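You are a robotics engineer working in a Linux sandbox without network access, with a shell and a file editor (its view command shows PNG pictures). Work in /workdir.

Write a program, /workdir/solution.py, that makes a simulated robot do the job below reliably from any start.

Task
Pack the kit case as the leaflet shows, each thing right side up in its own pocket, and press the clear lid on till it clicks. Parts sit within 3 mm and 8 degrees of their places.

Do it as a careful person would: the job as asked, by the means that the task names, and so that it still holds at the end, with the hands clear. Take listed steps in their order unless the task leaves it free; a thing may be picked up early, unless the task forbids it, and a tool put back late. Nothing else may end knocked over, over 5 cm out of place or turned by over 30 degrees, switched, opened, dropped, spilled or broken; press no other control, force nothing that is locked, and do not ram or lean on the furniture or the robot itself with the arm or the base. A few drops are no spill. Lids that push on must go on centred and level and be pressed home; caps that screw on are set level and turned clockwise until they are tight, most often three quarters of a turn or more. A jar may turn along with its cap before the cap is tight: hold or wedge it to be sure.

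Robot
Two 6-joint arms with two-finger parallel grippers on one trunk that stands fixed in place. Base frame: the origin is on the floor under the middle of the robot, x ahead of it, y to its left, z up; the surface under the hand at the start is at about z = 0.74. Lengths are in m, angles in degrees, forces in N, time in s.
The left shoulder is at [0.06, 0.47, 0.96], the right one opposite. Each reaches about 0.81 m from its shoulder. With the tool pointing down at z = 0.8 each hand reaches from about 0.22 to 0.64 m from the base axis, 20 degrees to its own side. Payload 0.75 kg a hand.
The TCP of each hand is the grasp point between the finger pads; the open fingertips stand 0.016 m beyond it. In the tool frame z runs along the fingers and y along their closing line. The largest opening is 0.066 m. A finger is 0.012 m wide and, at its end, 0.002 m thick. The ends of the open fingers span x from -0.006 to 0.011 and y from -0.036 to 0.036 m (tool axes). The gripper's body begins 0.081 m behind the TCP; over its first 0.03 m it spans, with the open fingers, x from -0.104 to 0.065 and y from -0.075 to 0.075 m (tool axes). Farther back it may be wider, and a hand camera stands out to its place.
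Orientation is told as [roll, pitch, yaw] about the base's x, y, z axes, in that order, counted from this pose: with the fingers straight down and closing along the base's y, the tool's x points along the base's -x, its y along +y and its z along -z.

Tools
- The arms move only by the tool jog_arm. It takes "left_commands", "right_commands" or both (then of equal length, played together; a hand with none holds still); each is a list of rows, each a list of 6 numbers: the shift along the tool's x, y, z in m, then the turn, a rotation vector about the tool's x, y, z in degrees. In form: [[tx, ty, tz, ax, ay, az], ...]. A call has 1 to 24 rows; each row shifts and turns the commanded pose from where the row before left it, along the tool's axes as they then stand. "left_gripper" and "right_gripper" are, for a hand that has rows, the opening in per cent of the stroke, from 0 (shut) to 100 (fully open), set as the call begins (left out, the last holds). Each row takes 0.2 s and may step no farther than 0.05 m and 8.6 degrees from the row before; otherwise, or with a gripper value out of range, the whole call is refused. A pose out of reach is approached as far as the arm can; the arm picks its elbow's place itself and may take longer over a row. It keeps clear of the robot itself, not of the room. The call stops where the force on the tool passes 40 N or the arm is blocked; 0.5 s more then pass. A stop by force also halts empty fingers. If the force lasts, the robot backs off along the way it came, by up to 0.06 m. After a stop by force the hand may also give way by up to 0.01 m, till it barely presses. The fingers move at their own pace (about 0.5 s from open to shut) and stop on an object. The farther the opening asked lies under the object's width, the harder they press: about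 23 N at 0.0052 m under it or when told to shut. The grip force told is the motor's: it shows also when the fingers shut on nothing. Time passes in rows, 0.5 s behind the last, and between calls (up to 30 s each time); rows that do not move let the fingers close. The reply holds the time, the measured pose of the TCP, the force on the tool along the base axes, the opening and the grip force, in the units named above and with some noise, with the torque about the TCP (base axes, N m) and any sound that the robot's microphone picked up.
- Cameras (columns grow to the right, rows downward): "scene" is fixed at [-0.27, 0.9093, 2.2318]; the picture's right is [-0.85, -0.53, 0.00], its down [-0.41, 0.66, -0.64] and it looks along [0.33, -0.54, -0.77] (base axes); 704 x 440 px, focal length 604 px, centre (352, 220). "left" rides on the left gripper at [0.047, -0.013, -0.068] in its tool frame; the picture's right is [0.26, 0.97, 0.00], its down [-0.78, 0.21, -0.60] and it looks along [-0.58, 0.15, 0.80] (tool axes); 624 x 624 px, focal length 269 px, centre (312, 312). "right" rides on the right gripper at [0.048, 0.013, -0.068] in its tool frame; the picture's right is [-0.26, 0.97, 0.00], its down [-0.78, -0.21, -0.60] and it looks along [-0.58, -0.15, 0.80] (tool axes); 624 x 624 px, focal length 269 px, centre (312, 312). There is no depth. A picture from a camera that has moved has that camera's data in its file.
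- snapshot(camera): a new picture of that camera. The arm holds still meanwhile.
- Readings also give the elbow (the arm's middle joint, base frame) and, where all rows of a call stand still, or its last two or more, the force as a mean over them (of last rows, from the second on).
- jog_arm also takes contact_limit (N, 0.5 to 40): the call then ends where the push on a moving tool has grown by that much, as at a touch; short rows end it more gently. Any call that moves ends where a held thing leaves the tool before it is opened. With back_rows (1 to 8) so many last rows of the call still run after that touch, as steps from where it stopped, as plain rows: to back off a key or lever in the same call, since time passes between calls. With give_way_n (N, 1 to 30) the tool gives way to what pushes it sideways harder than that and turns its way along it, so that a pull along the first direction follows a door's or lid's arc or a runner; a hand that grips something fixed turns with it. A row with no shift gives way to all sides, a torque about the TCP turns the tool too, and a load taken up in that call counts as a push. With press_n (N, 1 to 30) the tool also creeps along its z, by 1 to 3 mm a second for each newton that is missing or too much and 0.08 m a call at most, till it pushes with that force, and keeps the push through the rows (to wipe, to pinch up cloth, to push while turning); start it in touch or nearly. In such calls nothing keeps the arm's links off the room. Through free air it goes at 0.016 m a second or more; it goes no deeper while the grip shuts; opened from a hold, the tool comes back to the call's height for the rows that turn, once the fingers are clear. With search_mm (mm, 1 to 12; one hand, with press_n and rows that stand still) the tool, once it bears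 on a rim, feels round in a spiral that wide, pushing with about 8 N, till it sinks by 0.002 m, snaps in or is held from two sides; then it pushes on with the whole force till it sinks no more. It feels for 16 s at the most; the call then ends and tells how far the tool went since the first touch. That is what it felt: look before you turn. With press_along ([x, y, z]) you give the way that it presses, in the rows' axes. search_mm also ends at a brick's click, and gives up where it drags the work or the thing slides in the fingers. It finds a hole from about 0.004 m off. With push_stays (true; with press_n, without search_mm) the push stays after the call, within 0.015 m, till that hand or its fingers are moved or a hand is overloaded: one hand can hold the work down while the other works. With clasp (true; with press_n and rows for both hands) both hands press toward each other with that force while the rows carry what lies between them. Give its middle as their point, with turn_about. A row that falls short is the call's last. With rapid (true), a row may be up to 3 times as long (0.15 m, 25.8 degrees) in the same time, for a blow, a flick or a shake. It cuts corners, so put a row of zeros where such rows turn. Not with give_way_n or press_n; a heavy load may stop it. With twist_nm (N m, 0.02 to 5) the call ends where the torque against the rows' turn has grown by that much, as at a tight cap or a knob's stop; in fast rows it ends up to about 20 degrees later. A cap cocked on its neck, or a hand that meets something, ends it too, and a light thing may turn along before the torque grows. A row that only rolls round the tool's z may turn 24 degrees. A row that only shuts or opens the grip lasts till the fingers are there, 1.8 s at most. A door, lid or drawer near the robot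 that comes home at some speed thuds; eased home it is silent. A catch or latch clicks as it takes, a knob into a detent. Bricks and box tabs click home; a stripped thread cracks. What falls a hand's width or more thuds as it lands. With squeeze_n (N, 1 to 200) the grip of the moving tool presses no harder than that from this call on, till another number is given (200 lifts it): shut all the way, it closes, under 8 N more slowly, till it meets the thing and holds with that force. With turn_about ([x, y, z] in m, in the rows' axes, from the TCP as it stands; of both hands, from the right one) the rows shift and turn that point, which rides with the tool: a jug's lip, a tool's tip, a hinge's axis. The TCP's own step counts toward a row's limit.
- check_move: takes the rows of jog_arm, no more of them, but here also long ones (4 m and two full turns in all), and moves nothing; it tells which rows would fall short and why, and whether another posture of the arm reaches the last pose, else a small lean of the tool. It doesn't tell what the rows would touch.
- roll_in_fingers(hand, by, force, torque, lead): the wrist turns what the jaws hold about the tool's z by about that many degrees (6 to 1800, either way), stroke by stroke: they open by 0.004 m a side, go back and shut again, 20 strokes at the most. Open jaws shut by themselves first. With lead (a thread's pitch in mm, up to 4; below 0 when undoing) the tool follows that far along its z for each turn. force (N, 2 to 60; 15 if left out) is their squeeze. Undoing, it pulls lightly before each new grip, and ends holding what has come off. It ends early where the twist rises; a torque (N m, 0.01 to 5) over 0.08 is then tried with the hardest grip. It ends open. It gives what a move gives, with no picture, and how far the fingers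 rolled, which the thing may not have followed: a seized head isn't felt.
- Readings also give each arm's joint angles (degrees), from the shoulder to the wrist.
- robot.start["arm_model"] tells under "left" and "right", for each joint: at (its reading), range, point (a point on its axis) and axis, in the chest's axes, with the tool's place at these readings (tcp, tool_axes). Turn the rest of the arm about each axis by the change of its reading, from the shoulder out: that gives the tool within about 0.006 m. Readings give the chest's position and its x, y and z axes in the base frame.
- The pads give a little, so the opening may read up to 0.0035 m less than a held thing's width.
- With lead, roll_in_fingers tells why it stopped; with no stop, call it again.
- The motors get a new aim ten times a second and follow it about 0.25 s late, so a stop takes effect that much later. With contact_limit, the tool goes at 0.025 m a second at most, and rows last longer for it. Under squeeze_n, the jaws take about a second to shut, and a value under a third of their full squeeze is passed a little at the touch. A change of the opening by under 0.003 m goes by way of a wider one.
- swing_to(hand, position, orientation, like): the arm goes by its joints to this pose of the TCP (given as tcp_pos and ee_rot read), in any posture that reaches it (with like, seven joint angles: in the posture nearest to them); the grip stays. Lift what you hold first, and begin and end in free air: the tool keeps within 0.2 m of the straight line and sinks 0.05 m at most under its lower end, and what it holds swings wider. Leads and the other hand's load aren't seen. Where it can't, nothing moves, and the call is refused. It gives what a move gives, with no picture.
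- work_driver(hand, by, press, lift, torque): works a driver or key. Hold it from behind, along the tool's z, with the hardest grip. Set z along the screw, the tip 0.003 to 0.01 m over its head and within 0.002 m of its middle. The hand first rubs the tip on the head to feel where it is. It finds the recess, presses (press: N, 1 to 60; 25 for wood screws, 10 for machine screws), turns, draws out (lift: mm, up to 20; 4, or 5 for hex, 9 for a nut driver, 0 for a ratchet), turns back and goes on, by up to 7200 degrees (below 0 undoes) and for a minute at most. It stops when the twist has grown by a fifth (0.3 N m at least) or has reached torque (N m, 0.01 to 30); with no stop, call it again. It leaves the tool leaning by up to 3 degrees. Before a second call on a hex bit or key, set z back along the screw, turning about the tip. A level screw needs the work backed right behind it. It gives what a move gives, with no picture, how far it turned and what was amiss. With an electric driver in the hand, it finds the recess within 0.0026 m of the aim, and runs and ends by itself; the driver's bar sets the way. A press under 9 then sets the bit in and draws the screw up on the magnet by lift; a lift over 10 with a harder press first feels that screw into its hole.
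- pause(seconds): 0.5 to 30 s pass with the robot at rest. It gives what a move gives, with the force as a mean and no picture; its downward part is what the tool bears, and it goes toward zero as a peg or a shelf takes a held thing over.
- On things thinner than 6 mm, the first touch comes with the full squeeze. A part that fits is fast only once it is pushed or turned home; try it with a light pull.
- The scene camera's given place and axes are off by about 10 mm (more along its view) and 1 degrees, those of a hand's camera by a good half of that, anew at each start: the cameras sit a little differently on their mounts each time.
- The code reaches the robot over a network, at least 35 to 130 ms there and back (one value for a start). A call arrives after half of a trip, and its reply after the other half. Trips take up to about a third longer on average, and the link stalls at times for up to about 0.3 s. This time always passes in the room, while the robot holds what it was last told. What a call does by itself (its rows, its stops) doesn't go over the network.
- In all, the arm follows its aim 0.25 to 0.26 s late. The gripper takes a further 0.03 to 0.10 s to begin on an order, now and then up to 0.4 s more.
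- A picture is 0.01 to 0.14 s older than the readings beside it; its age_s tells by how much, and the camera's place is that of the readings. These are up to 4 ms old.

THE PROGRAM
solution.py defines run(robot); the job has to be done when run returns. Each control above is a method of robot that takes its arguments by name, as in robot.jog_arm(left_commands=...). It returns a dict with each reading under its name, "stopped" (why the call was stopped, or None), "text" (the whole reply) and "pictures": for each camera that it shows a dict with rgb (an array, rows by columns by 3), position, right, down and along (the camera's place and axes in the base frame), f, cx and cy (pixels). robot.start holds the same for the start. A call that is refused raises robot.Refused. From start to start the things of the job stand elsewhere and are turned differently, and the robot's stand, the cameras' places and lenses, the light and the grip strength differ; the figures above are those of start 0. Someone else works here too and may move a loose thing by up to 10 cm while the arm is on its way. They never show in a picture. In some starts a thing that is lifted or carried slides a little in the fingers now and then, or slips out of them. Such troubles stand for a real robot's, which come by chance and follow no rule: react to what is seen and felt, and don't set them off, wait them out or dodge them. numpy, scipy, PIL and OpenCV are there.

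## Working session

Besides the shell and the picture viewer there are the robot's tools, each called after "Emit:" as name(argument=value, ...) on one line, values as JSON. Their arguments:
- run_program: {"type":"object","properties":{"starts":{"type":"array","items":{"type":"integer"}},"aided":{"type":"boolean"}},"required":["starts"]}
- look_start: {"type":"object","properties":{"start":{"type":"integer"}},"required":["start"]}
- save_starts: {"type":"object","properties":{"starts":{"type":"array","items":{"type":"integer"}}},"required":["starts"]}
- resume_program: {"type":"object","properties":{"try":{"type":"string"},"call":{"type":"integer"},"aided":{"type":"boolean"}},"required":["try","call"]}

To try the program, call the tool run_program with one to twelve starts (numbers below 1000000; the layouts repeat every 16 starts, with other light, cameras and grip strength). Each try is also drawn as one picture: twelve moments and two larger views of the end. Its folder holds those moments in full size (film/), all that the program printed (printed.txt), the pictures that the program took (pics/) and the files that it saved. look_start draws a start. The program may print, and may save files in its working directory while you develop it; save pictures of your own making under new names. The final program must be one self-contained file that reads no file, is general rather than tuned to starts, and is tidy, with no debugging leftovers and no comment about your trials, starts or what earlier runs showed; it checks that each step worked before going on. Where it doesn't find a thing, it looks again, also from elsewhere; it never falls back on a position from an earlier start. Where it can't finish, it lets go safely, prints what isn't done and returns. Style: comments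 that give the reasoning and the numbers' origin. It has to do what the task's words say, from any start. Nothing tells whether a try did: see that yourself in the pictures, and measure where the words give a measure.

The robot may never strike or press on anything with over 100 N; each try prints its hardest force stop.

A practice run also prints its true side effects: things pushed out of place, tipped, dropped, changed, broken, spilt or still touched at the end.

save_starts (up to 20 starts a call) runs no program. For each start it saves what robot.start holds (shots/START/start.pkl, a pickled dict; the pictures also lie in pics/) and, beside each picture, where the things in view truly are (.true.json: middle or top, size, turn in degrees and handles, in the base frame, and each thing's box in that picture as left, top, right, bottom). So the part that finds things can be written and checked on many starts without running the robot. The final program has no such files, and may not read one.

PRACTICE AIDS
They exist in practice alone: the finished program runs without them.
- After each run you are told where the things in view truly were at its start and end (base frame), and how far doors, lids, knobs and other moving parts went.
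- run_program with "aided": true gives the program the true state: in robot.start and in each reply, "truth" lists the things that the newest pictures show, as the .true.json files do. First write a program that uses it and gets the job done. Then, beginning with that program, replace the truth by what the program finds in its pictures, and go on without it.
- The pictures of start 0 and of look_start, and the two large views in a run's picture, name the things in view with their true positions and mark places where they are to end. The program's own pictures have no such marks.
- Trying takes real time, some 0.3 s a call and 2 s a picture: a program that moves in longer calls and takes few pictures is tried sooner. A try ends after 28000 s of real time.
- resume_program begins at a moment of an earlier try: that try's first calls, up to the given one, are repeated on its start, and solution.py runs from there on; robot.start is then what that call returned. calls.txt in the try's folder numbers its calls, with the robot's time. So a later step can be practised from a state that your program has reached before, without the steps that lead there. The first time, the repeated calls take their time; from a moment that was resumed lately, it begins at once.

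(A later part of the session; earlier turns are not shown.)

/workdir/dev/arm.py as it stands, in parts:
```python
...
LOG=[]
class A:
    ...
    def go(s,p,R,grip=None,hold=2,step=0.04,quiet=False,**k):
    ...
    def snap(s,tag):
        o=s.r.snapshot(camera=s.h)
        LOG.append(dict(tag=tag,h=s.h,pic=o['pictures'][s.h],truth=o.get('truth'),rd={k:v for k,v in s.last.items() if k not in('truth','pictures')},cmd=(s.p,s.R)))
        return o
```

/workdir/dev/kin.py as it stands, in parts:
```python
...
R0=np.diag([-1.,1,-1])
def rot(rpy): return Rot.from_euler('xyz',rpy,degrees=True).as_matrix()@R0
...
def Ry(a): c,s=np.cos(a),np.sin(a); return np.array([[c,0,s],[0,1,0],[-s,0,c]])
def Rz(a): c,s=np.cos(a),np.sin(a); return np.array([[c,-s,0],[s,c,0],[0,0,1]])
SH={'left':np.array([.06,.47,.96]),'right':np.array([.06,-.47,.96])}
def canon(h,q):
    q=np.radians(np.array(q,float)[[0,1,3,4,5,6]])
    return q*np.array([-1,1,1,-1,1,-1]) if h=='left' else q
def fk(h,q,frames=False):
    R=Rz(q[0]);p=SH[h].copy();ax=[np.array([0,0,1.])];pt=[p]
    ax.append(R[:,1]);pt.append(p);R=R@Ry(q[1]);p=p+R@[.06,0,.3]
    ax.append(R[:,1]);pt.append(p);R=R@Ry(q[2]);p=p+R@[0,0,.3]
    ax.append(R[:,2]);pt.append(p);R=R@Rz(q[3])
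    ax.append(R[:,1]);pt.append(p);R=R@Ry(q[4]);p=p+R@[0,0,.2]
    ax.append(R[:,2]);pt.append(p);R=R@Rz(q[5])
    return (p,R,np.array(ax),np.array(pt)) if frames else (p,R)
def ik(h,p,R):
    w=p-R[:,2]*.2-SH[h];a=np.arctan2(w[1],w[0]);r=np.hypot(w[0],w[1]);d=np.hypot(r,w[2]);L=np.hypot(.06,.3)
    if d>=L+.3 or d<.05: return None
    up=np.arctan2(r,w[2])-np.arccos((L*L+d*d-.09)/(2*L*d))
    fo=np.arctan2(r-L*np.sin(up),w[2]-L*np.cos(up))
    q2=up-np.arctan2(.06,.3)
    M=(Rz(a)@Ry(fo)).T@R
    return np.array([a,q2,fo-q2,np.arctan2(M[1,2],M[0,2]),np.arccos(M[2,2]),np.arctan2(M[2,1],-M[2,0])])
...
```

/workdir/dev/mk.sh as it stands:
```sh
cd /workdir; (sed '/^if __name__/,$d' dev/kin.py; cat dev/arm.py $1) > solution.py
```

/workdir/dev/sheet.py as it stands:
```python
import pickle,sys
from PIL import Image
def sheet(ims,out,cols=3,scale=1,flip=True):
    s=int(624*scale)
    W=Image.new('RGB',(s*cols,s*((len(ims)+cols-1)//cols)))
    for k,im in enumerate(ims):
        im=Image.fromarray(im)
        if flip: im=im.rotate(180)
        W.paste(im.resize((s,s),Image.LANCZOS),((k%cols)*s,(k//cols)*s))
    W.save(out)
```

```bash
cd /workdir; cat > dev/t5.py <<'E'
import sys;sys.path.insert(0,'dev')
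from kin import *
import pickle
T=pickle.load(open('runs/005_start0/log.pkl','rb'))
B=Rz(np.radians(45));p0=T[0][2]
for tag,t,p,R,o in T:
    e=(np.array(o['right_tcp_pos'])-p0)@B*1000;c=(p-p0)@B*1000
    dq=np.degrees(canon('right',o['right_joint angles'])-ik('right',p,R))
    print('%5s %5.1f c %5.1f %5.1f %5.1f  m %5.1f %5.1f %5.1f'%(tag,t,*c,*e),'dq',' '.join('%5.2f'%x for x in dq[[0,1,2,4]]),'F',' '.join('%3.0f'%x for x in np.array(o['right_force'])@B))
E
python3 dev/t5.py
```

```text
   go   3.1 c   0.0   0.0   0.0  m   4.5   0.5   8.7 dq  0.02 -0.39 -1.04  0.42 F   6  -1   5
pause   4.2 c   0.0   0.0   0.0  m   4.6   0.5   7.5 dq  0.02 -0.19 -0.94  0.22 F   5   0   5
pause   5.2 c   0.0   0.0   0.0  m   4.4   0.6   7.1 dq  0.02 -0.19 -0.94  0.22 F   4  -1   6
pause   6.2 c   0.0   0.0   0.0  m   4.3   0.6   6.5 dq  0.02 -0.19 -0.84  0.22 F   2  -1   4
pause   7.3 c   0.0   0.0   0.0  m   4.1   0.7   6.1 dq  0.02 -0.19 -0.84  0.22 F   2  -0   4
pause   8.3 c   0.0   0.0   0.0  m   3.5   0.7   5.9 dq  0.02 -0.19 -0.84  0.22 F   1   1   4
pause   9.3 c   0.0   0.0   0.0  m   3.4   0.7   5.6 dq  0.02 -0.19 -0.74  0.22 F   1   0   5
pause  10.4 c   0.0   0.0   0.0  m   3.5   0.8   5.3 dq  0.02 -0.09 -0.74  0.22 F  -0   0   4
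pause  11.4 c   0.0   0.0   0.0  m   3.4   0.8   5.0 dq  0.02 -0.09 -0.74  0.22 F  -0   0   3
pause  12.4 c   0.0   0.0   0.0  m   3.3   0.9   4.8 dq  0.02 -0.09 -0.74  0.22 F  -1  -1   3
pause  13.5 c   0.0   0.0   0.0  m   3.3   1.1   4.5 dq  0.02 -0.09 -0.74  0.12 F  -2  -1   4
 zero  14.2 c   0.0   0.0   0.0  m   3.1   1.1   4.4 dq  0.02 -0.09 -0.64  0.12 F  -1   1   3
 zero  15.0 c   0.0   0.0   0.0  m   3.0   1.2   4.2 dq  0.02 -0.09 -0.64  0.12 F  -1   0   4
 zero  15.7 c   0.0   0.0   0.0  m   3.0   1.3   4.1 dq  0.02  0.01 -0.64  0.12 F  -1  -1   3
 zero  16.5 c   0.0   0.0   0.0  m   3.0   1.3   4.0 dq  0.02  0.01 -0.64  0.12 F  -2   0   4
 zero  17.2 c   0.0   0.0   0.0  m   2.9   1.3   3.9 dq  0.12  0.01 -0.64  0.12 F  -2   1   3
 zero  18.0 c   0.0   0.0   0.0  m   2.8   1.3   3.8 dq  0.12  0.01 -0.64  0.12 F  -2  -0   4
 zero  18.7 c   0.0   0.0   0.0  m   2.8   1.3   3.6 dq  0.12  0.01 -0.64  0.12 F  -3  -0   3
 zero  19.5 c   0.0   0.0   0.0  m   2.8   1.3   3.5 dq  0.12  0.01 -0.64  0.12 F  -2  -0   2
   t1  20.2 c  -0.0   0.7   0.0  m   2.8   1.3   3.2 dq  0.04  0.01 -0.53  0.02 F   9  -0   4
   t1  21.0 c  -0.0   1.4   0.0  m   2.6   1.3   2.9 dq -0.04  0.01 -0.53  0.02 F   9   0   4
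   t1  21.7 c  -0.0   2.1   0.0  m   1.6   1.6   1.8 dq -0.12  0.00 -0.32 -0.08 F  11  -0   4
   t1  22.4 c  -0.0   2.8   0.0  m   1.3   2.6   1.5 dq -0.10  0.00 -0.22 -0.08 F  10  -0   4
   t1  23.2 c  -0.0   3.5   0.0  m   1.1   2.7   1.3 dq -0.17 -0.00 -0.21 -0.09 F   8  -0   3
   t1  23.9 c  -0.0   4.2   0.0  m   1.1   3.3   1.3 dq -0.15 -0.00 -0.21 -0.09 F  -1  -0   2
   t1  24.7 c  -0.0   4.9   0.0  m   1.1   3.8   1.2 dq -0.23 -0.01 -0.20 -0.09 F   0  -1   2
   t1  25.4 c  -0.0   5.6   0.0  m   0.9   4.5   1.1 dq -0.21 -0.01 -0.20 -0.09 F   0  -0   2
   t1  26.2 c  -0.0   6.3   0.0  m   0.8   5.0   1.0 dq -0.18  0.09 -0.19 -0.10 F   1  -0   2
   t1  26.9 c  -0.0   7.0   0.0  m   1.0   5.4   0.7 dq -0.26  0.08 -0.18 -0.10 F  -9  -1   0
  t-1  27.7 c  -0.0   6.3   0.0  m   1.1   5.4   0.7 dq -0.18  0.09 -0.19 -0.10 F  -9  -0   1
  t-1  28.4 c  -0.0   5.6   0.0  m   1.1   5.4   0.7 dq -0.11  0.09 -0.20 -0.09 F  -7  -0   1
  t-1  29.2 c  -0.0   4.9   0.0  m   1.1   5.4   0.6 dq -0.03  0.09 -0.20 -0.09 F   6   1   2
  t-1  29.9 c  -0.0   4.2   0.0  m   1.0   5.5   0.5 dq  0.05  0.10 -0.21 -0.09 F  -0   1   1
  t-1  30.7 c  -0.0   3.5   0.0  m   1.0   5.4   0.5 dq  0.13  0.10 -0.21 -0.09 F  -1   1   1
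  t-1  31.4 c  -0.0   2.8   0.0  m   0.9   4.3   0.7 dq  0.10  0.10 -0.22 -0.08 F   1   0   1
  t-1  32.2 c  -0.0   2.1   0.0  m   0.6   3.4   0.6 dq  0.08  0.10 -0.22 -0.08 F   2   2   1
  t-1  32.9 c  -0.0   1.4   0.0  m   0.8   2.6   0.4 dq  0.06  0.11 -0.23 -0.08 F   2  -0  -0
  t-1  33.7 c  -0.0   0.7   0.0  m   0.8   1.9   0.3 dq  0.04  0.11 -0.13 -0.08 F   3   1   2
  t-1  34.4 c   0.0   0.0   0.0  m   0.8   0.9   0.2 dq  0.02  0.11 -0.14 -0.08 F   4  -1   2
  t-1  35.1 c   0.0  -0.7   0.0  m   0.6   0.2   0.2 dq -0.01  0.11 -0.14 -0.07 F   4   0   2
  t-1  35.9 c   0.0  -1.4   0.0  m   0.6   0.1   0.1 dq  0.07  0.11 -0.14 -0.07 F   3   1   2
  t-1  36.6 c   0.0  -2.1   0.0  m   0.6  -0.6   0.0 dq  0.05  0.12 -0.14 -0.07 F   5   1   3
  t-1  37.4 c   0.0  -2.8   0.0  m   0.6  -1.3  -0.1 dq  0.13  0.12 -0.15 -0.07 F   5   1   2
  t-1  38.1 c   0.0  -3.5   0.0  m   0.7  -2.1  -0.1 dq  0.10  0.12 -0.15 -0.07 F  -5  -0   0
  t-1  38.9 c   0.0  -4.2   0.0  m   0.7  -2.3  -0.1 dq  0.18  0.12 -0.15 -0.07 F  -4  -0   1
  t-1  39.6 c   0.0  -4.9   0.0  m   0.6  -3.4  -0.1 dq  0.06  0.12 -0.15 -0.07 F  -5   1   1
  t-1  40.4 c   0.0  -5.6   0.0  m   0.6  -4.4   0.0 dq  0.04  0.12 -0.15 -0.07 F  -6   1   0
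  t-1  41.1 c   0.0  -6.3   0.0  m   0.6  -5.2   0.1 dq  0.01  0.12 -0.15 -0.07 F   5   1   2
  t-1  41.9 c   0.0  -7.0   0.0  m   0.6  -5.9  -0.2 dq -0.01  0.12 -0.15 -0.17 F   4  -1   2
   t1  42.6 c   0.0  -6.3   0.0  m   0.6  -6.1  -0.2 dq -0.09  0.12 -0.15 -0.07 F  -1   0   0
   t1  43.4 c   0.0  -5.6   0.0  m   0.6  -6.1  -0.3 dq -0.16  0.12 -0.15 -0.07 F  -1  -1   2
   t1  44.1 c   0.0  -4.9   0.0  m   0.6  -6.1  -0.3 dq -0.24  0.12 -0.15 -0.17 F  -1   0   0
   t1  44.9 c   0.0  -4.2   0.0  m   0.6  -5.6  -0.3 dq -0.22  0.22 -0.15 -0.17 F  -5   0   0
   t1  45.6 c   0.0  -3.5   0.0  m   0.6  -4.7  -0.3 dq -0.20  0.12 -0.15 -0.17 F   5  -0   0
   t1  46.4 c   0.0  -2.8   0.0  m   0.5  -3.9  -0.4 dq -0.17  0.12 -0.15 -0.17 F   7  -1   2
   t1  47.1 c   0.0  -2.1   0.0  m   0.2  -3.2  -0.5 dq -0.15  0.22 -0.04 -0.17 F  -4  -0   0
   t1  47.9 c   0.0  -1.4   0.0  m   0.4  -2.3  -0.6 dq -0.23  0.21 -0.14 -0.17 F  -4  -0   1
   t1  48.6 c   0.0  -0.7   0.0  m   0.1  -1.4  -0.5 dq -0.21  0.21 -0.04 -0.17 F   7  -1   3
   t1  49.3 c   0.0   0.0   0.0  m   0.1  -1.3  -0.7 dq -0.18  0.21 -0.04 -0.18 F   6  -0   2
   r1  50.1 c   0.7   0.0   0.0  m   0.2  -0.6  -0.7 dq -0.18  0.07  0.22 -0.30 F  -4   0  -0
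   r1  50.8 c   1.4   0.0   0.0  m   0.3  -0.6  -0.6 dq -0.18 -0.06  0.48 -0.42 F -11  -1  -0
   r1  51.6 c   2.1   0.0   0.0  m   0.4  -0.5  -0.1 dq -0.18 -0.20  0.54 -0.44 F -19  -1  -1
   r1  52.3 c   2.8   0.0   0.0  m   1.3  -0.5   0.6 dq -0.18 -0.34  0.70 -0.46 F -21  -0  -0
   r1  53.1 c   3.5   0.0   0.0  m   2.8  -0.5   2.9 dq -0.18 -0.48  0.36 -0.18 F -22  -1   0
   r1  53.8 c   4.2   0.0   0.0  m   3.7  -0.6   3.7 dq -0.08 -0.42  0.22 -0.00 F -23  -0   0
   r1  54.6 c   4.9   0.0   0.0  m   4.7  -0.4   3.9 dq -0.08 -0.46  0.19 -0.03 F -23  -1   1
   r1  55.3 c   5.6   0.0   0.0  m   4.9  -0.4   4.0 dq -0.08 -0.60  0.45 -0.15 F -20  -1   0
   r1  56.1 c   6.3   0.0   0.0  m   5.7  -0.5   3.5 dq -0.08 -0.44  0.32 -0.08 F -22  -1   0
   r1  56.8 c   7.0   0.0   0.0  m   6.4  -0.4   3.7 dq -0.07 -0.48  0.28 -0.00 F -23  -1   0
  r-1  57.6 c   6.3   0.0   0.0  m   6.5  -0.3   3.8 dq -0.08 -0.34  0.02  0.12 F -17  -0   2
  r-1  58.3 c   5.6   0.0   0.0  m   6.5   0.1   3.8 dq  0.02 -0.20 -0.25  0.25 F  -6  -1   1
  r-1  59.0 c   4.9   0.0   0.0  m   6.6   0.4   3.5 dq  0.02 -0.06 -0.51  0.37 F  -3  -1   3
  r-1  59.8 c   4.2   0.0   0.0  m   6.5   0.4   3.3 dq  0.02  0.08 -0.78  0.50 F   8  -1   3
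  r-1  60.5 c   3.5   0.0   0.0  m   5.4   0.3   1.8 dq  0.02  0.22 -0.74  0.42 F  11   0   3
  r-1  61.3 c   2.8   0.0   0.0  m   5.2   0.4   1.6 dq  0.02  0.36 -0.90  0.44 F  11  -0   2
  r-1  62.0 c   2.1   0.0   0.0  m   4.1   0.6   0.3 dq  0.02  0.50 -0.96  0.46 F  13  -0   2
  r-1  62.8 c   1.4   0.0   0.0  m   3.3   0.5  -0.6 dq  0.02  0.64 -1.02  0.58 F  12  -1   1
  r-1  63.5 c   0.7   0.0   0.0  m   1.9   0.1  -2.2 dq  0.02  0.77 -0.88  0.50 F  15  -0   1
  r-1  64.3 c   0.0   0.0   0.0  m   0.9   0.4  -3.3 dq  0.02  0.91 -0.94  0.52 F  15   0   1
  r-1  65.0 c  -0.7  -0.0   0.0  m  -0.6   0.4  -5.1 dq  0.01  1.05 -0.79  0.34 F  17  -0   1
  r-1  65.8 c  -1.4  -0.0   0.0  m  -2.4   0.4  -7.3 dq  0.01  1.18 -0.55  0.26 F  18  -0  -1
  r-1  66.5 c  -2.1  -0.0   0.0  m  -2.5   0.4  -7.4 dq  0.01  1.32 -0.80  0.38 F  18   1  -1
  r-1  67.3 c  -2.8  -0.0   0.0  m  -3.7   0.4  -8.8 dq  0.01  1.36 -0.65  0.30 F  19  -1  -2
  r-1  68.0 c  -3.5  -0.0   0.0  m  -4.2   0.4  -9.1 dq  0.01  1.49 -0.81  0.42 F  20   1  -2
  r-1  68.8 c  -4.2  -0.0   0.0  m  -4.6   0.5  -9.4 dq  0.01  1.63 -0.96  0.43 F  20   0  -3
  r-1  69.5 c  -4.9  -0.0   0.0  m  -6.6   0.4 -12.0 dq  0.01  1.76 -0.61  0.25 F  21  -1  -4
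  r-1  70.2 c  -5.6  -0.0   0.0  m  -6.7   0.4 -12.0 dq  0.01  1.79 -0.76  0.37 F  21  -1  -3
  r-1  71.0 c  -6.3  -0.0   0.0  m  -8.5   0.4 -13.5 dq  0.01  1.93 -0.71  0.28 F  23  -0  -4
  r-1  71.8 c  -7.0  -0.0   0.0  m  -9.1   0.5 -13.7 dq  0.00  2.06 -0.76  0.40 F  25   1  -4
   r1  72.5 c  -6.3  -0.0   0.0  m  -9.3   0.5 -13.5 dq  0.01  1.83 -0.51  0.28 F  20   0  -5
   r1  73.2 c  -5.6  -0.0   0.0  m  -9.1   0.5 -13.3 dq  0.01  1.69 -0.26  0.17 F  10  -1  -5
   r1  74.0 c  -4.9  -0.0   0.0  m  -9.0   0.5 -13.4 dq  0.01  1.56 -0.01  0.05 F  -2   0  -5
   r1  74.7 c  -4.2  -0.0   0.0  m  -8.8   0.5 -13.1 dq  0.01  1.43  0.24 -0.07 F  -1  -0  -5
   r1  75.5 c  -3.5  -0.0   0.0  m  -8.6   0.2 -12.4 dq  0.01  1.19  0.49 -0.18 F  -6  -1  -6
   r1  76.2 c  -2.8  -0.0   0.0  m  -7.2   0.4 -10.6 dq  0.01  1.06  0.35 -0.00 F -11  -0  -5
   r1  77.0 c  -2.1  -0.0   0.0  m  -6.7   0.6  -9.9 dq  0.01  0.92  0.40 -0.12 F -10  -0  -4
   r1  77.7 c  -1.4  -0.0   0.0  m  -5.5   0.6  -8.7 dq  0.11  0.78  0.45 -0.14 F -11  -1  -4
   r1  78.5 c  -0.7  -0.0   0.0  m  -4.0   0.8  -6.8 dq  0.11  0.65  0.31 -0.06 F -13  -1  -4
   r1  79.2 c   0.0   0.0   0.0  m  -3.5   0.6  -5.9 dq  0.12  0.51  0.36 -0.08 F -13  -1  -4
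   z1  80.0 c   0.0   0.0  -2.0  m  -2.1   0.7  -5.0 dq  0.12  0.34  0.07  0.19 F -16  -1  -1
   z1  80.7 c   0.0   0.0  -4.0  m  -1.8   0.7  -4.8 dq  0.12  0.17 -0.03  0.46 F -13   0   1
   z1  81.5 c   0.0   0.0  -6.0  m  -1.6   0.7  -4.6 dq  0.12 -0.00 -0.22  0.72 F -12  -1   1
   z1  82.2 c   0.0   0.0  -8.0  m   0.3   0.6  -4.5 dq  0.02 -0.18 -0.31  0.49 F  -4   0   3
   z1  83.0 c   0.0   0.0 -10.0  m   1.1   0.7  -4.7 dq  0.02 -0.35 -0.40  0.45 F  -2   0   4
   z1  83.7 c   0.0   0.0 -12.0  m   1.5   0.6  -5.8 dq  0.02 -0.33 -0.48  0.51 F  -7   0   4
   z1  84.4 c   0.0   0.0 -14.0  m   2.6   0.5  -6.5 dq  0.02 -0.51 -0.56  0.37 F   0  -0   5
   z1  85.2 c   0.0   0.0 -16.0  m   2.5   0.3  -8.2 dq  0.02 -0.49 -0.54  0.43 F   2  -1   5
   z1  85.9 c   0.0   0.0 -18.0  m   3.1   0.4 -10.9 dq  0.02 -0.38 -0.61  0.39 F   3   0   6
   z1  86.7 c   0.0   0.0 -20.0  m   2.6   0.8 -13.0 dq  0.02 -0.36 -0.68  0.44 F  -1   0   5
   z1  87.4 c   0.0   0.0 -22.0  m   3.5   0.4 -14.7 dq  0.02 -0.35 -0.75  0.40 F   4   0   5
   z1  88.2 c   0.0   0.0 -24.0  m   3.7   0.5 -15.7 dq  0.02 -0.53 -0.72  0.35 F   6   0   6
  z-1  88.9 c   0.0   0.0 -22.0  m   3.6   0.5 -16.0 dq  0.02 -0.25 -0.55  0.10 F  -3  -1   2
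  z-1  89.7 c   0.0   0.0 -20.0  m   3.4   0.6 -16.2 dq  0.02 -0.06 -0.48 -0.16 F   1  -0   2
  z-1  90.4 c   0.0   0.0 -18.0  m   2.5   0.3 -16.5 dq  0.02  0.12 -0.41 -0.21 F   2   0   1
  z-1  91.2 c   0.0   0.0 -16.0  m   1.5   0.4 -16.4 dq  0.02  0.31 -0.34 -0.17 F   0   0   0
  z-1  91.9 c   0.0   0.0 -14.0  m  -0.0   0.6 -16.8 dq  0.02  0.49 -0.26 -0.03 F  -6  -1  -1
  z-1  92.7 c   0.0   0.0 -12.0  m  -0.8   0.5 -16.7 dq  0.02  0.67 -0.18  0.01 F  -5  -1  -2
  z-1  93.4 c   0.0   0.0 -10.0  m  -1.2   0.5 -16.5 dq  0.02  0.85 -0.20 -0.05 F  -6   0  -3
  z-1  94.2 c   0.0   0.0  -8.0  m  -2.1   0.4 -16.5 dq  0.02  1.02 -0.11 -0.11 F  -7  -0  -4
  z-1  94.9 c   0.0   0.0  -6.0  m  -2.7   0.6 -16.1 dq  0.02  1.20 -0.02 -0.08 F  -9  -0  -5
  z-1  95.7 c   0.0   0.0  -4.0  m  -3.1   0.6 -15.8 dq  0.02  1.37 -0.03 -0.04 F  -2  -0  -5
  z-1  96.4 c   0.0   0.0  -2.0  m  -4.3   0.5 -15.5 dq  0.02  1.54  0.07 -0.01 F  -2   0  -6
  z-1  97.1 c   0.0   0.0   0.0  m  -5.0   0.5 -15.0 dq  0.12  1.71  0.16  0.02 F  -4   1  -7
  z-1  97.9 c   0.0   0.0   2.0  m  -5.2   0.5 -14.7 dq  0.02  1.78  0.17 -0.14 F   2   0  -8
  z-1  98.6 c   0.0   0.0   4.0  m  -5.8   0.6 -13.9 dq  0.12  1.95  0.27 -0.11 F   2   0  -7
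  z-1  99.4 c   0.0   0.0   6.0  m  -6.4   0.6 -13.0 dq  0.12  2.01  0.38 -0.19 F  -2  -1  -8
  z-1 100.1 c   0.0   0.0   8.0  m  -6.2   0.5 -11.6 dq  0.12  2.07  0.29 -0.06 F  -3   0  -9
  z-1 100.9 c   0.0   0.0  10.0  m  -5.6   0.5  -9.0 dq  0.12  2.03  0.20 -0.13 F   3   0  -7
  z-1 101.6 c   0.0   0.0  12.0  m  -6.0   0.4  -7.6 dq  0.12  2.09  0.32 -0.11 F  -4  -1  -9
  z-1 102.4 c   0.0   0.0  14.0  m  -5.7   0.6  -4.8 dq  0.12  2.15  0.03  0.11 F  -3   0  -8
  z-1 103.1 c   0.0   0.0  16.0  m  -5.2   0.6  -2.4 dq  0.12  2.11  0.16 -0.06 F  -0  -0  -8
  z-1 103.9 c   0.0   0.0  18.0  m  -5.4   0.4  -0.8 dq  0.12  2.16  0.08  0.06 F  -3   0  -9
  z-1 104.6 c   0.0   0.0  20.0  m  -5.2   0.6   1.3 dq  0.12  2.11  0.11 -0.02 F  -4   1 -10
  z-1 105.4 c   0.0   0.0  22.0  m  -4.9   0.6   2.6 dq  0.12  2.16  0.04 -0.00 F  -3  -1  -9
  z-1 106.1 c   0.0   0.0  24.0  m  -4.5   0.6   5.6 dq  0.12  2.01  0.17 -0.19 F   3   1  -9
   z1 106.9 c   0.0   0.0  22.0  m  -4.3   0.6   6.0 dq  0.12  1.86 -0.06  0.20 F   1  -0  -6
   z1 107.6 c   0.0   0.0  20.0  m  -4.2   0.6   6.4 dq  0.12  1.71 -0.19  0.48 F   2  -1  -5
   z1 108.3 c   0.0   0.0  18.0  m  -2.8   0.6   6.6 dq  0.12  1.56 -0.32  0.36 F  14   0  -2
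   z1 109.1 c   0.0   0.0  16.0  m  -2.1   0.6   6.6 dq  0.12  1.31 -0.44  0.44 F  11  -0  -2
   z1 109.8 c   0.0   0.0  14.0  m  -1.4   0.4   6.7 dq  0.12  1.15 -0.57  0.41 F  14   0  -1
   z1 110.6 c   0.0   0.0  12.0  m  -0.8   0.5   6.7 dq  0.12  0.99 -0.68  0.59 F   9  -0   0
   z1 111.3 c   0.0   0.0  10.0  m   0.1   0.8   6.4 dq  0.12  0.83 -0.70  0.57 F  14   0   1
   z1 112.1 c   0.0   0.0   8.0  m   0.7   0.7   6.0 dq  0.12  0.67 -0.81  0.44 F  14  -1   2
   z1 112.8 c   0.0   0.0   6.0  m   0.9   0.4   4.9 dq  0.12  0.51 -0.62  0.31 F  14  -0   2
   z1 113.6 c   0.0   0.0   4.0  m   1.1   0.4   4.7 dq  0.12  0.35 -0.63  0.39 F  13   0   3
   z1 114.3 c   0.0   0.0   2.0  m   1.6   0.7   4.5 dq  0.12  0.18 -0.73  0.46 F  11  -1   3
   z1 115.1 c   0.0   0.0   0.0  m   1.4   0.7   3.3 dq  0.12  0.01 -0.54  0.32 F  10  -0   3
```

```bash
cd /workdir; cat > dev/e4.py <<'E'
def run(robot):
    L=A(robot,'left');Rr=A(robot,'right')
    def T(az,tilt,spin=0): return Rz(np.radians(az))@Ry(np.radians(-tilt))@Rz(np.radians(spin))@R0
    # gripper seen by the other hand
    Rr.go([.36,-.06,.93],T(0,0));
    L.go([.36,.2,.97],T(-80,30));L.snap('grip')
    Rr.go([.36,-.06,.93],T(0,0),grip=30,hold=4);L.snap('grip')
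    Rr.go([.36,-.06,.93],T(90,0),grip=30);L.snap('grip')
    L.go([.36,.2,.97],T(-80,55));L.snap('grip')
    Rr.go([.36,-.06,.93],T(0,0),grip=30);L.snap('grip')
    Rr.go([.36,-.06,.93],T(-90,0),grip=30);L.snap('grip')
    Rr.go([.36,-.06,.93],T(0,0),grip=100);L.snap('grip')
    L.go([.3,.35,1.0],T(0,0))
    # case from low down
    for p,R in [([.34,-.07,.81],T(0,30)),([.34,-.17,.81],T(40,30)),([.40,-.2,.82],T(80,30)),([.42,-.1,.80],T(0,10)),([.42,-.03,.80],T(0,10)),([.48,-.1,.80],T(0,10)),([.38,-.12,.80],T(40,10))]:
        if Rr.go(p,R): Rr.snap('low')
    Rr.go([.38,-.2,.9],T(0,0))
    for p,R in [([.38,-.36,.88],T(0,0)),([.36,-.36,.83],T(0,25)),([.5,-.39,.86],T(0,0)),([.5,-.39,.9],T(0,-25)),([.5,-.28,.86],T(-90,0)),([.42,-.27,.85],T(-60,20)),([.5,-.45,.87],T(90,0)),([.56,-.39,.88],T(30,-20)),([.55,-.39,.95],T(-30,-20))]:
        if Rr.go(p,R): Rr.snap('lid')
    pickle.dump(LOG,open('log.pkl','wb'))
E
sh dev/mk.sh dev/e4.py
```

```text
(no output)
```

Emit:
run_program(starts=[0], aided=true)

```text
start 0: the program ran to its end; ended at 64 s after 47 calls; force stops 0; side effects: none; picture: runs/006_start0/film.png
truly, at the start (base frame, m): kit case middle [0.418, -0.07, 0.751], turned -90.0 degrees; red switch box middle [0.285, -0.137, 0.751], turned 79.0 degrees; brown switch box middle [0.3, -0.511, 0.751], turned 139.0 degrees; blue switch box middle [0.258, -0.433, 0.751], turned -18.0 degrees; white controller pack middle [0.253, -0.218, 0.751], turned 99.0 degrees; white controller pack middle [0.248, -0.316, 0.751], turned 14.0 degrees; purple ball middle [0.453, 0.298, 0.757], turned 108.0 degrees; black ball seat middle [0.568, 0.12, 0.751], turned -10.0 degrees; cable tin middle [0.559, -0.037, 0.752], turned 7.0 degrees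; tenting leg middle [0.356, -0.234, 0.757], turned -35.0 degrees; tenting leg middle [0.264, 0.192, 0.757], turned 30.0 degrees; tenting leg middle [0.377, 0.355, 0.757], turned 27.0 degrees; tenting leg middle [0.324, 0.31, 0.757], turned -21.0 degrees; brass knob middle [0.579, 0.031, 0.751], turned 140.0 degrees; brass knob middle [0.398, 0.262, 0.751], turned -60.0 degrees; screw vial middle [0.463, 0.148, 0.76], turned 14.0 degrees
truly, at the end (base frame, m): kit case middle [0.418, -0.07, 0.751], turned -90.0 degrees; red switch box middle [0.285, -0.137, 0.751], turned 79.0 degrees; brown switch box middle [0.3, -0.511, 0.751], turned 139.0 degrees; blue switch box middle [0.258, -0.433, 0.751], turned -18.0 degrees; white controller pack middle [0.253, -0.218, 0.751], turned 99.0 degrees; white controller pack middle [0.248, -0.316, 0.751], turned 14.0 degrees; purple ball middle [0.453, 0.298, 0.757], turned 108.0 degrees; black ball seat middle [0.568, 0.12, 0.751], turned -10.0 degrees; cable tin middle [0.559, -0.037, 0.752], turned 7.0 degrees; tenting leg middle [0.356, -0.234, 0.757], turned -35.0 degrees; tenting leg middle [0.377, 0.355, 0.757], turned 27.0 degrees; tenting leg middle [0.324, 0.31, 0.757], turned -21.0 degrees; brass knob middle [0.579, 0.031, 0.751], turned 140.0 degrees; brass knob middle [0.398, 0.262, 0.751], turned -60.0 degrees; screw vial middle [0.463, 0.148, 0.76], turned 14.0 degrees; lube pot middle [0.603, 0.214, 0.754], turned -136.0 degrees
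 -0.1  0.1] F [-12.3, -15.8, -1.9] None []
right t 10.1 cmd [ 0.36 -0.06  0.93] err mm [ 0.3 -0.8  2.7] rot [ 0.1 -0.2 -0.4] F [-11.1, -14.9, -3.8] None []
left t 11.9 cmd [0.36 0.2  0.97] err mm [ 1.  -1.4  0. ] rot [-0.2  0.   0. ] F [8.8, -5.1, 0.0] None []
right t 15.3 cmd [ 0.36 -0.06  0.93] err mm [ 0.6 -0.4  2.6] rot [ 0.1 -0.3  0.1] F [1.1, 0.8, 3.3] None []
right t 18.7 cmd [ 0.36 -0.06  0.93] err mm [ 0.5 -0.3  2.2] rot [ 0.1 -0.2  0.2] F [5.2, 5.6, 4.0] None []
right t 22.9 cmd [ 0.36 -0.06  0.93] err mm [ 0.4 -0.1  2.1] rot [ 0.2 -0.2  0. ] F [-0.8, -1.7, 1.8] None []
left t 26.3 cmd [0.3  0.35 1.  ] err mm [-3.2  0.4  0.6] rot [-0.8 -0.5 -0.3] F [-11.4, 3.8, -6.4] None []
right t 28.1 cmd [ 0.34 -0.07  0.81] err mm [2.2 4.4 6.7] rot [ 0.7 -0.6 -0.4] F [1.1, 5.1, 5.6] None []
UNREACH [ 0.34 -0.17  0.81]
right t 31.2 cmd [ 0.4  -0.2   0.82] err mm [-2.9  1.5  0. ] rot [ 0.2  0.3 -0.2] F [-9.8, -4.5, 0.5] None []
right t 34.4 cmd [ 0.42 -0.1   0.8 ] err mm [ 0.3 -1.1  3.9] rot [ 0.3 -0.1  0.1] F [-13.0, -14.3, 1.7] None []
right t 35.8 cmd [ 0.42 -0.03  0.8 ] err mm [ 0.4 -1.6  3.7] rot [ 0.  -0.2  0.1] F [-14.7, -21.8, 1.2] None []
right t 37.4 cmd [ 0.48 -0.1   0.8 ] err mm [ -4.8  -1.6 -18.1] rot [-1.3  1.4 -0. ] F [17.7, 19.1, -6.5] None []
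right t 39.4 cmd [ 0.38 -0.12  0.8 ] err mm [ -0.5  -2.1 -11.5] rot [-1.   0.9 -0.4] F [11.4, 13.6, -5.9] None []
right t 41.6 cmd [ 0.38 -0.2   0.9 ] err mm [ -3.4  -0.4 -13.6] rot [-0.9  1.1  0.3] F [-1.5, -0.2, -9.1] None []
right t 43.5 cmd [ 0.38 -0.36  0.88] err mm [-1.1  3.7 -4.6] rot [ 0.2  1.1 -0. ] F [14.5, 6.5, -2.2] None []
right t 45.3 cmd [ 0.36 -0.36  0.83] err mm [ 2.   1.1 -0.8] rot [ 0.4  0.3 -0.1] F [9.8, 4.8, -1.8] None []
right t 47.2 cmd [ 0.5  -0.39  0.86] err mm [-3.7  3.5  1.3] rot [ 0.7 -0.2  0.1] F [-17.4, -3.2, -0.6] None []
right t 49.0 cmd [ 0.5  -0.39  0.9 ] err mm [-0.8  2.3  1.3] rot [ 0.5 -0.1 -0.2] F [-24.3, -3.2, -2.8] None []
right t 52.4 cmd [ 0.5  -0.28  0.86] err mm [ -1.9   0.6 -11. ] rot [ 0.3  1.5 -0.1] F [19.2, 7.2, -2.3] None []
right t 54.4 cmd [ 0.42 -0.27  0.85] err mm [-0.1  1.4 -9.6] rot [-0.5  1.1 -0.2] F [13.4, 10.6, -4.6] None []
right t 59.2 cmd [ 0.5  -0.45  0.87] err mm [-3.3  4.3 -0.8] rot [ 0.8  0.1 -0.1] F [-16.7, -0.4, -0.4] None []
right t 61.8 cmd [ 0.56 -0.39  0.88] err mm [-1.   0.9  0.5] rot [0.9 0.  0.1] F [-30.7, -6.8, -2.0] None []
right t 64.4 cmd [ 0.55 -0.39  0.95] err mm [ -0.1   1.4 -17.4] rot [0.5 2.2 0.6] F [34.1, 2.9, 4.1] None []
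```

```bash
cd /workdir; python3 -c "
import sys;sys.path.insert(0,'dev')
from sheet import *
import numpy as np
L=pickle.load(open('runs/006_start0/log.pkl','rb'))
g=lambda a:(255*(a/255.)**.6).astype('uint8')
sheet([g(l['pic']['rgb']) for l in L if l['tag']=='grip'][1:],'/tmp/a.png',cols=3)
sheet([g(l['pic']['rgb']) for l in L if l['tag'] in('low',)][:6],'/tmp/b.png',cols=3)
sheet([l['pic']['rgb'] for l in L if l['tag'] in('lid',)],'/tmp/c.png',cols=3)
"
```

```text
(no output)
```

View /tmp/a.png

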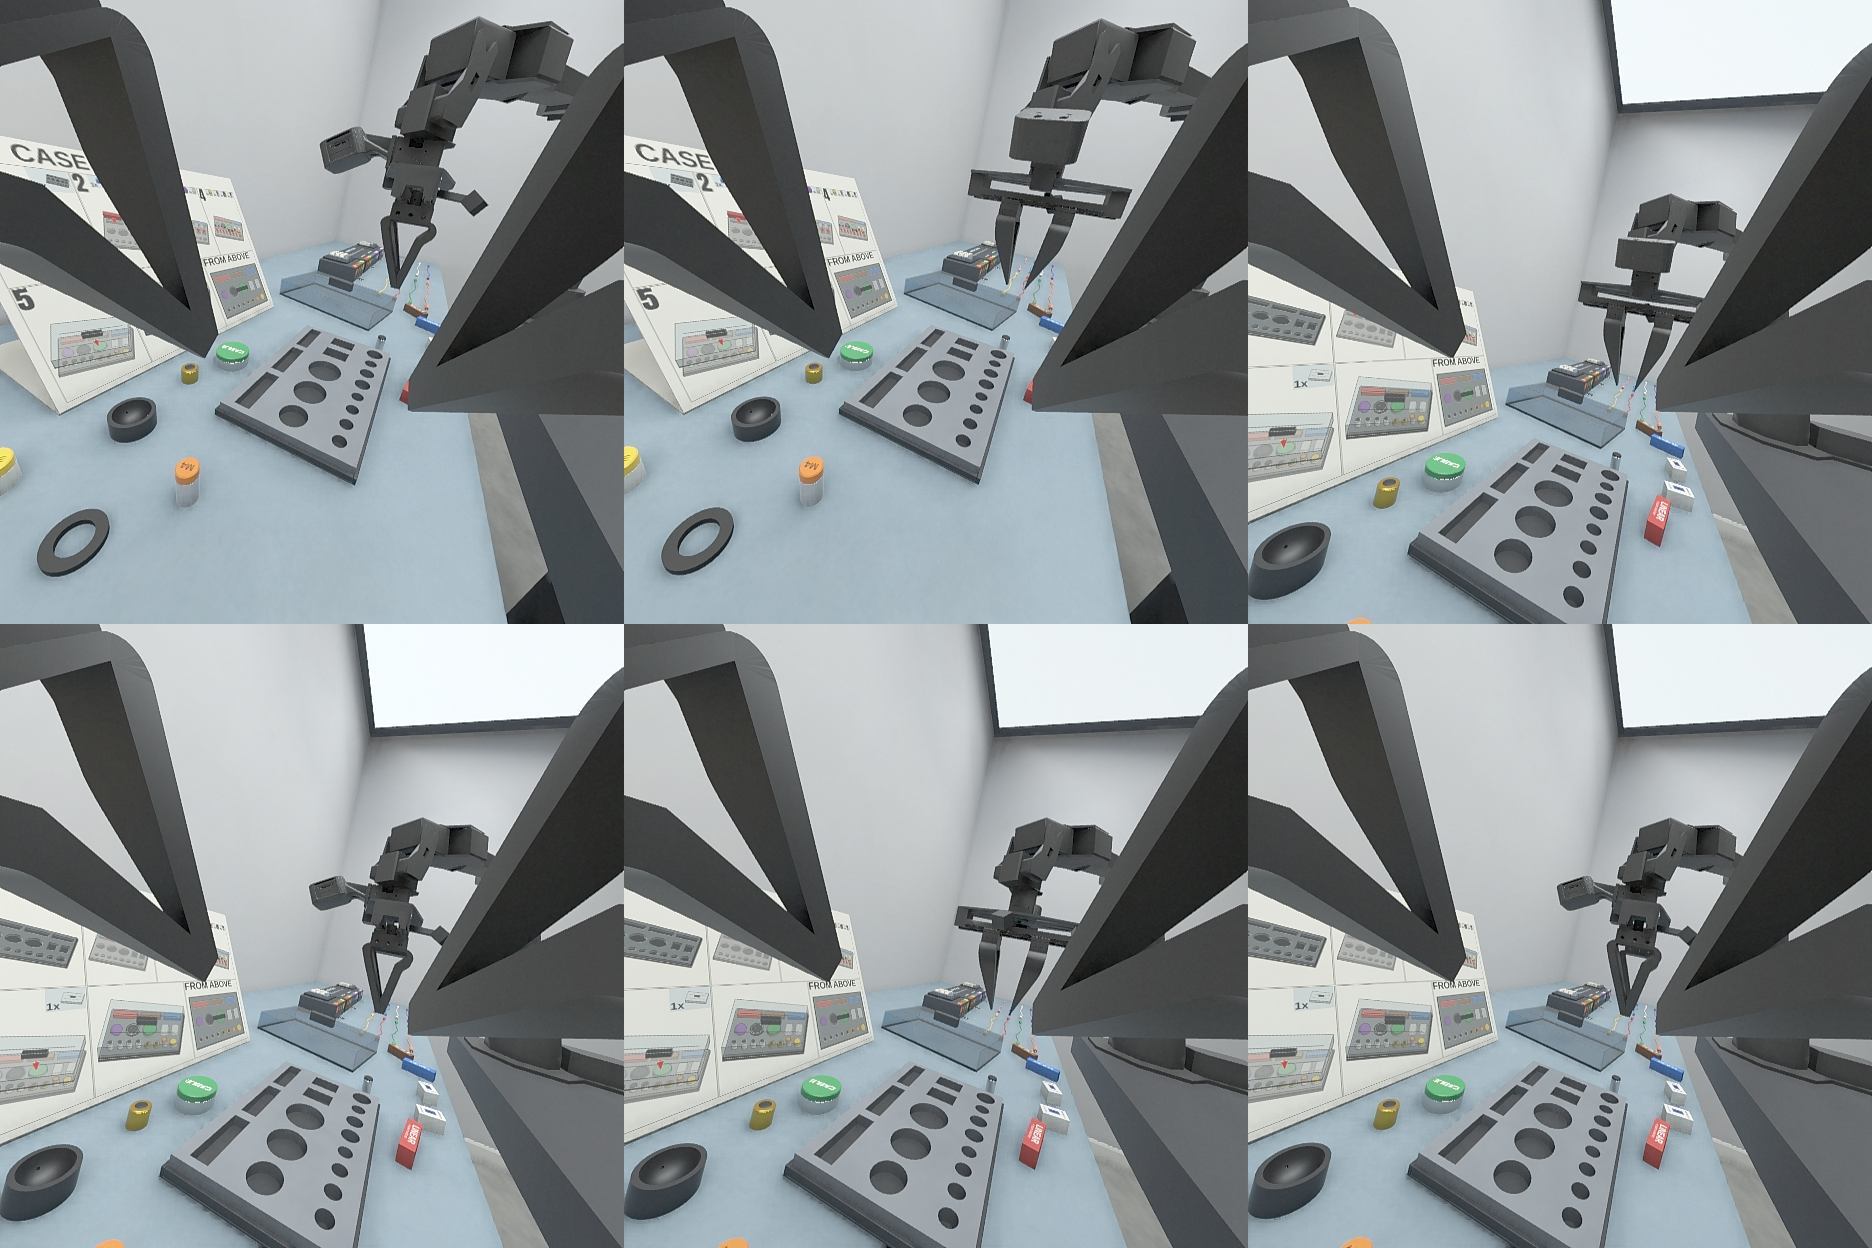

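View /tmp/b.png

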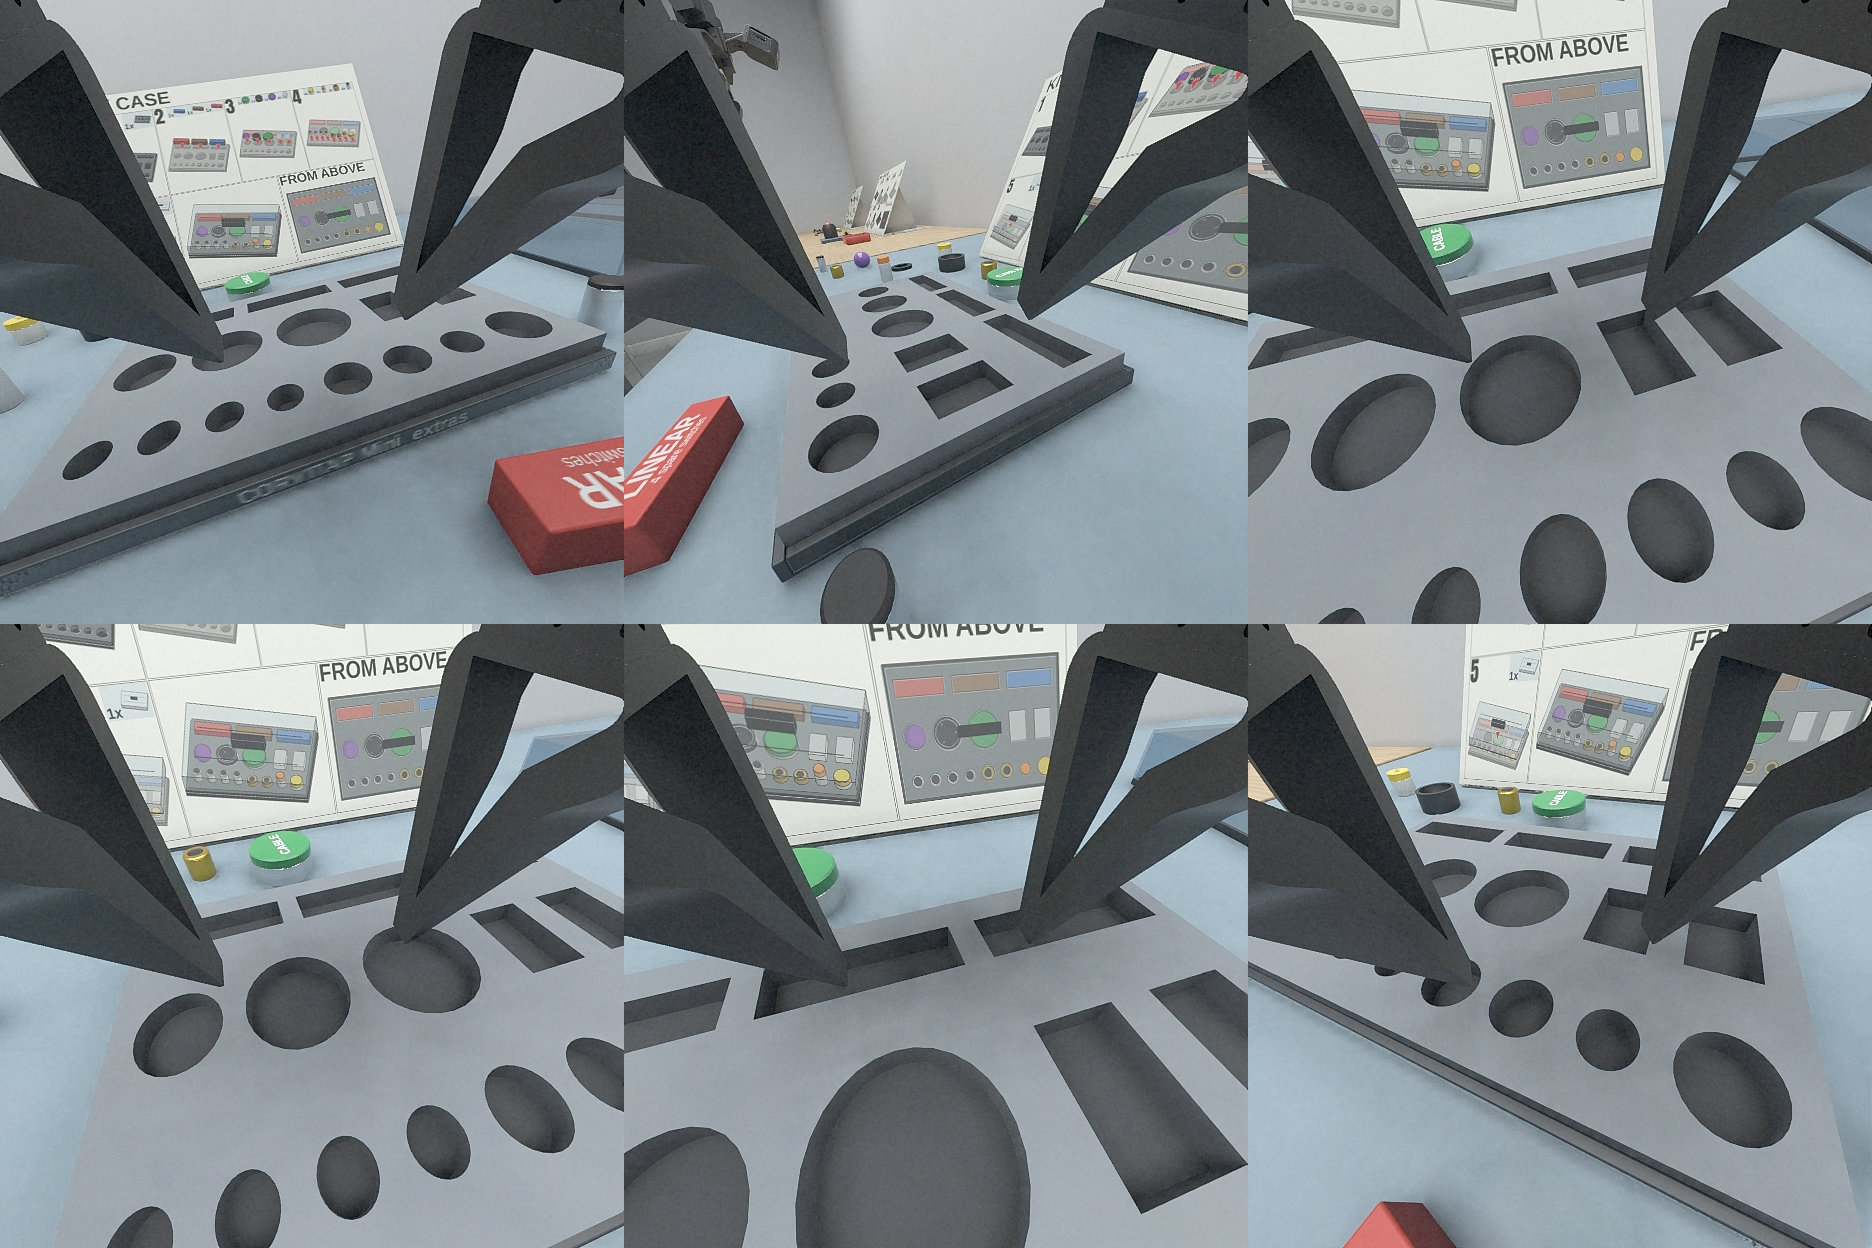

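```bash
cd /workdir; cat > dev/cal0.py <<'E'
import sys;sys.path.insert(0,'dev')
from kin import *
import pickle,cv2
rv=lambda R:Rot.from_matrix(R).as_rotvec()
ex=lambda v:Rot.from_rotvec(v).as_matrix()
from scipy.optimize import least_squares
import os
def tcam(h,q,cp,Rc,th,M):
    p0,R0_=fk(h,q);p1,R1=fk(h,q+th[:6]);B=ex(th[9:12])
    c=M[0]
    P=cp+(p1+R1@(c+th[12:15]))-(p0+R0_@c);R=R1@ex(th[15:18])@R0_.T@Rc
    return SH[h]+th[6:9]+B@(P-SH[h]),B@R
if os.path.exists('/tmp/th.pkl'): TH,MM=pickle.load(open('/tmp/th.pkl','rb'))
else:
    D=pickle.load(open('/tmp/D.pkl','rb'));TH={};MM={}
    ck=np.array([.418,-.07,.762])
    for h in SH:
        S=[d for d in D if d['h']==h and d['n']>260]
        MM[h]=(np.mean([d['Rt'].T@(d['cp']-d['p']) for d in S],0),Rot.from_matrix([d['Rt'].T@d['Rc'] for d in S]).mean().as_matrix())
        def f(th):
            o=[]
            for d in S:
                P,R=tcam(h,d['q'],d['cp'],d['Rc'],th,MM[h]);o+=[(P-ck-(d['cw']-ck)*1.0015)/.00015,rv(R@d['Rw'].T)/.0004]
            return np.r_[np.concatenate(o),th/np.r_[[.03]*6,[.005]*3,[.01]*3,[.006]*3,[.008]*3]]
        r=least_squares(f,np.zeros(18),x_scale=.01);TH[h]=r.x;print(h,r.fun.std(),r.x*np.r_[[57.3]*6,[1e3]*3,[57.3]*3,[1e3]*3,[57.3]*3],MM[h])
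    pickle.dump((TH,MM),open('/tmp/th.pkl','wb'))
def cam(l):
    h=l['h'];pic=l['pic'];Rc=Rot.from_matrix(np.array([pic['right'],pic['down'],pic['along']]).T).as_matrix()
    return tcam(h,canon(h,l['rd'][h+'_joint angles']),pic['position'],Rc,TH[h],MM[h])
def mount(h): return MM[h][0]+TH[h][12:15],ex(TH[h][15:])@MM[h][1]
K=np.array([[269.1,0,311.5],[0,269.1,311.5],[0,0,1]])
def rect(rgb,cm,o,ex_,ey,w,h,res):
    P,R=cm;o,ex_,ey=map(np.array,(o,ex_,ey))
    H=K@R.T@np.c_[ex_*res,ey*res,o-ex_*res*w/2-ey*res*h/2-P]
    return cv2.warpPerspective(rgb,H,(w,h),flags=cv2.WARP_INVERSE_MAP|cv2.INTER_CUBIC)
def grid(im,res,step):
    im=im.copy();h,w=im.shape[:2];s=step/res
    for k in range(-40,41):
        x=int(round(w/2+k*s));y=int(round(h/2+k*s));c=(255,0,0) if k==0 else (255,255,0)
        if 0<=x<w: im[::4,x]=c
        if 0<=y<h: im[y,::4]=c
    return im
gam=lambda a,g=.5:(255*(a/255.)**g).astype('uint8')
E
cat > dev/t6.py <<'E'
from cal0 import *
L=pickle.load(open('runs/004_start0/log.pkl','rb'));L6=pickle.load(open('runs/006_start0/log.pkl','rb'))
ims=[]
for h in ['right','left']:
    F=[l for l in L if l['tag']=='fing' and l['h']==h];print([l['rd'][h+'_finger_gap'] for l in F])
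    for sg in(1,-1):
        l=F[4];g=l['rd'][h+'_finger_gap']
        ims.append(grid(gam(rect(l['pic']['rgb'],mount(h),[0,sg*g/2,-.02],[1,0,0],[0,0,1],400,450,.0002)),.0002,.01))
G=[l for l in L6 if l['tag']=='grip'];ims2=[]
for l,ax in [(G[4],0),(G[3],1)]:
    h='right';q=canon(h,l['rd'][h+'_joint angles']);p,R=tcam(h,q,np.array(l['rd'][h+'_tcp_pos']),rot(l['rd'][h+'_ee_rot']),np.r_[TH[h][:12],np.zeros(6)],(np.zeros(3),))
    ims2.append(grid(gam(rect(l['pic']['rgb'],cam(l),p-R[:,2]*.08,R[:,ax],R[:,2],800,700,.0003)),.0003,.02))
cv2.imwrite('/tmp/a.png',np.vstack([np.hstack(ims),np.hstack(ims2)])[...,::-1])
# nominal kinematics
A_=[]
for l in L+L6:
    for h in SH:
        p,R=fk(h,canon(h,l['rd'][h+'_joint angles']));A_.append(np.r_[h=='left',(l['rd'][h+'_tcp_pos']-p)*1000])
A_=np.array(A_)
for k in(0,1):print(A_[A_[:,0]==k].mean(0),A_[A_[:,0]==k].std(0))
E
python3 dev/t6.py
```

```text
left 0.9868478641608575 [ 0.4628 -0.1726  0.4436 -2.0473  0.3207  1.1855  3.1151  1.9122  0.6806 -0.0436 -0.1005  0.1796 -8.4427  1.0953  2.4588  0.3257  0.0613  0.09  ] (array([ 0.0476, -0.0128, -0.0682]), array([[ 0.2559, -0.7754, -0.5772],
       [ 0.9667,  0.2058,  0.1521],
       [ 0.0009, -0.5969,  0.8023]]))
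right 1.1256259365294683 [-0.4369 -0.1482 -0.8164  1.7924 -0.5404 -0.2292 -5.963  -1.7799 -0.4071  0.2172  0.5814 -0.1985  7.5326  2.9135  1.6321  0.2896  0.0434 -0.0207] (array([ 0.0474,  0.0126, -0.0674]), array([[-0.2564, -0.7762, -0.576 ],
       [ 0.9666, -0.2054, -0.1535],
       [ 0.0008, -0.5961,  0.8029]]))
[0.0, 0.016, 0.033, 0.049, 0.0661]
[0.0, 0.016, 0.033, 0.049, 0.0661]
[ 0.     -0.2803 -0.1844  0.325 ] [0.     0.2682 0.2524 0.3183]
[ 1.     -0.3338  0.2007  0.2641] [0.     0.2304 0.2128 0.307 ]
```

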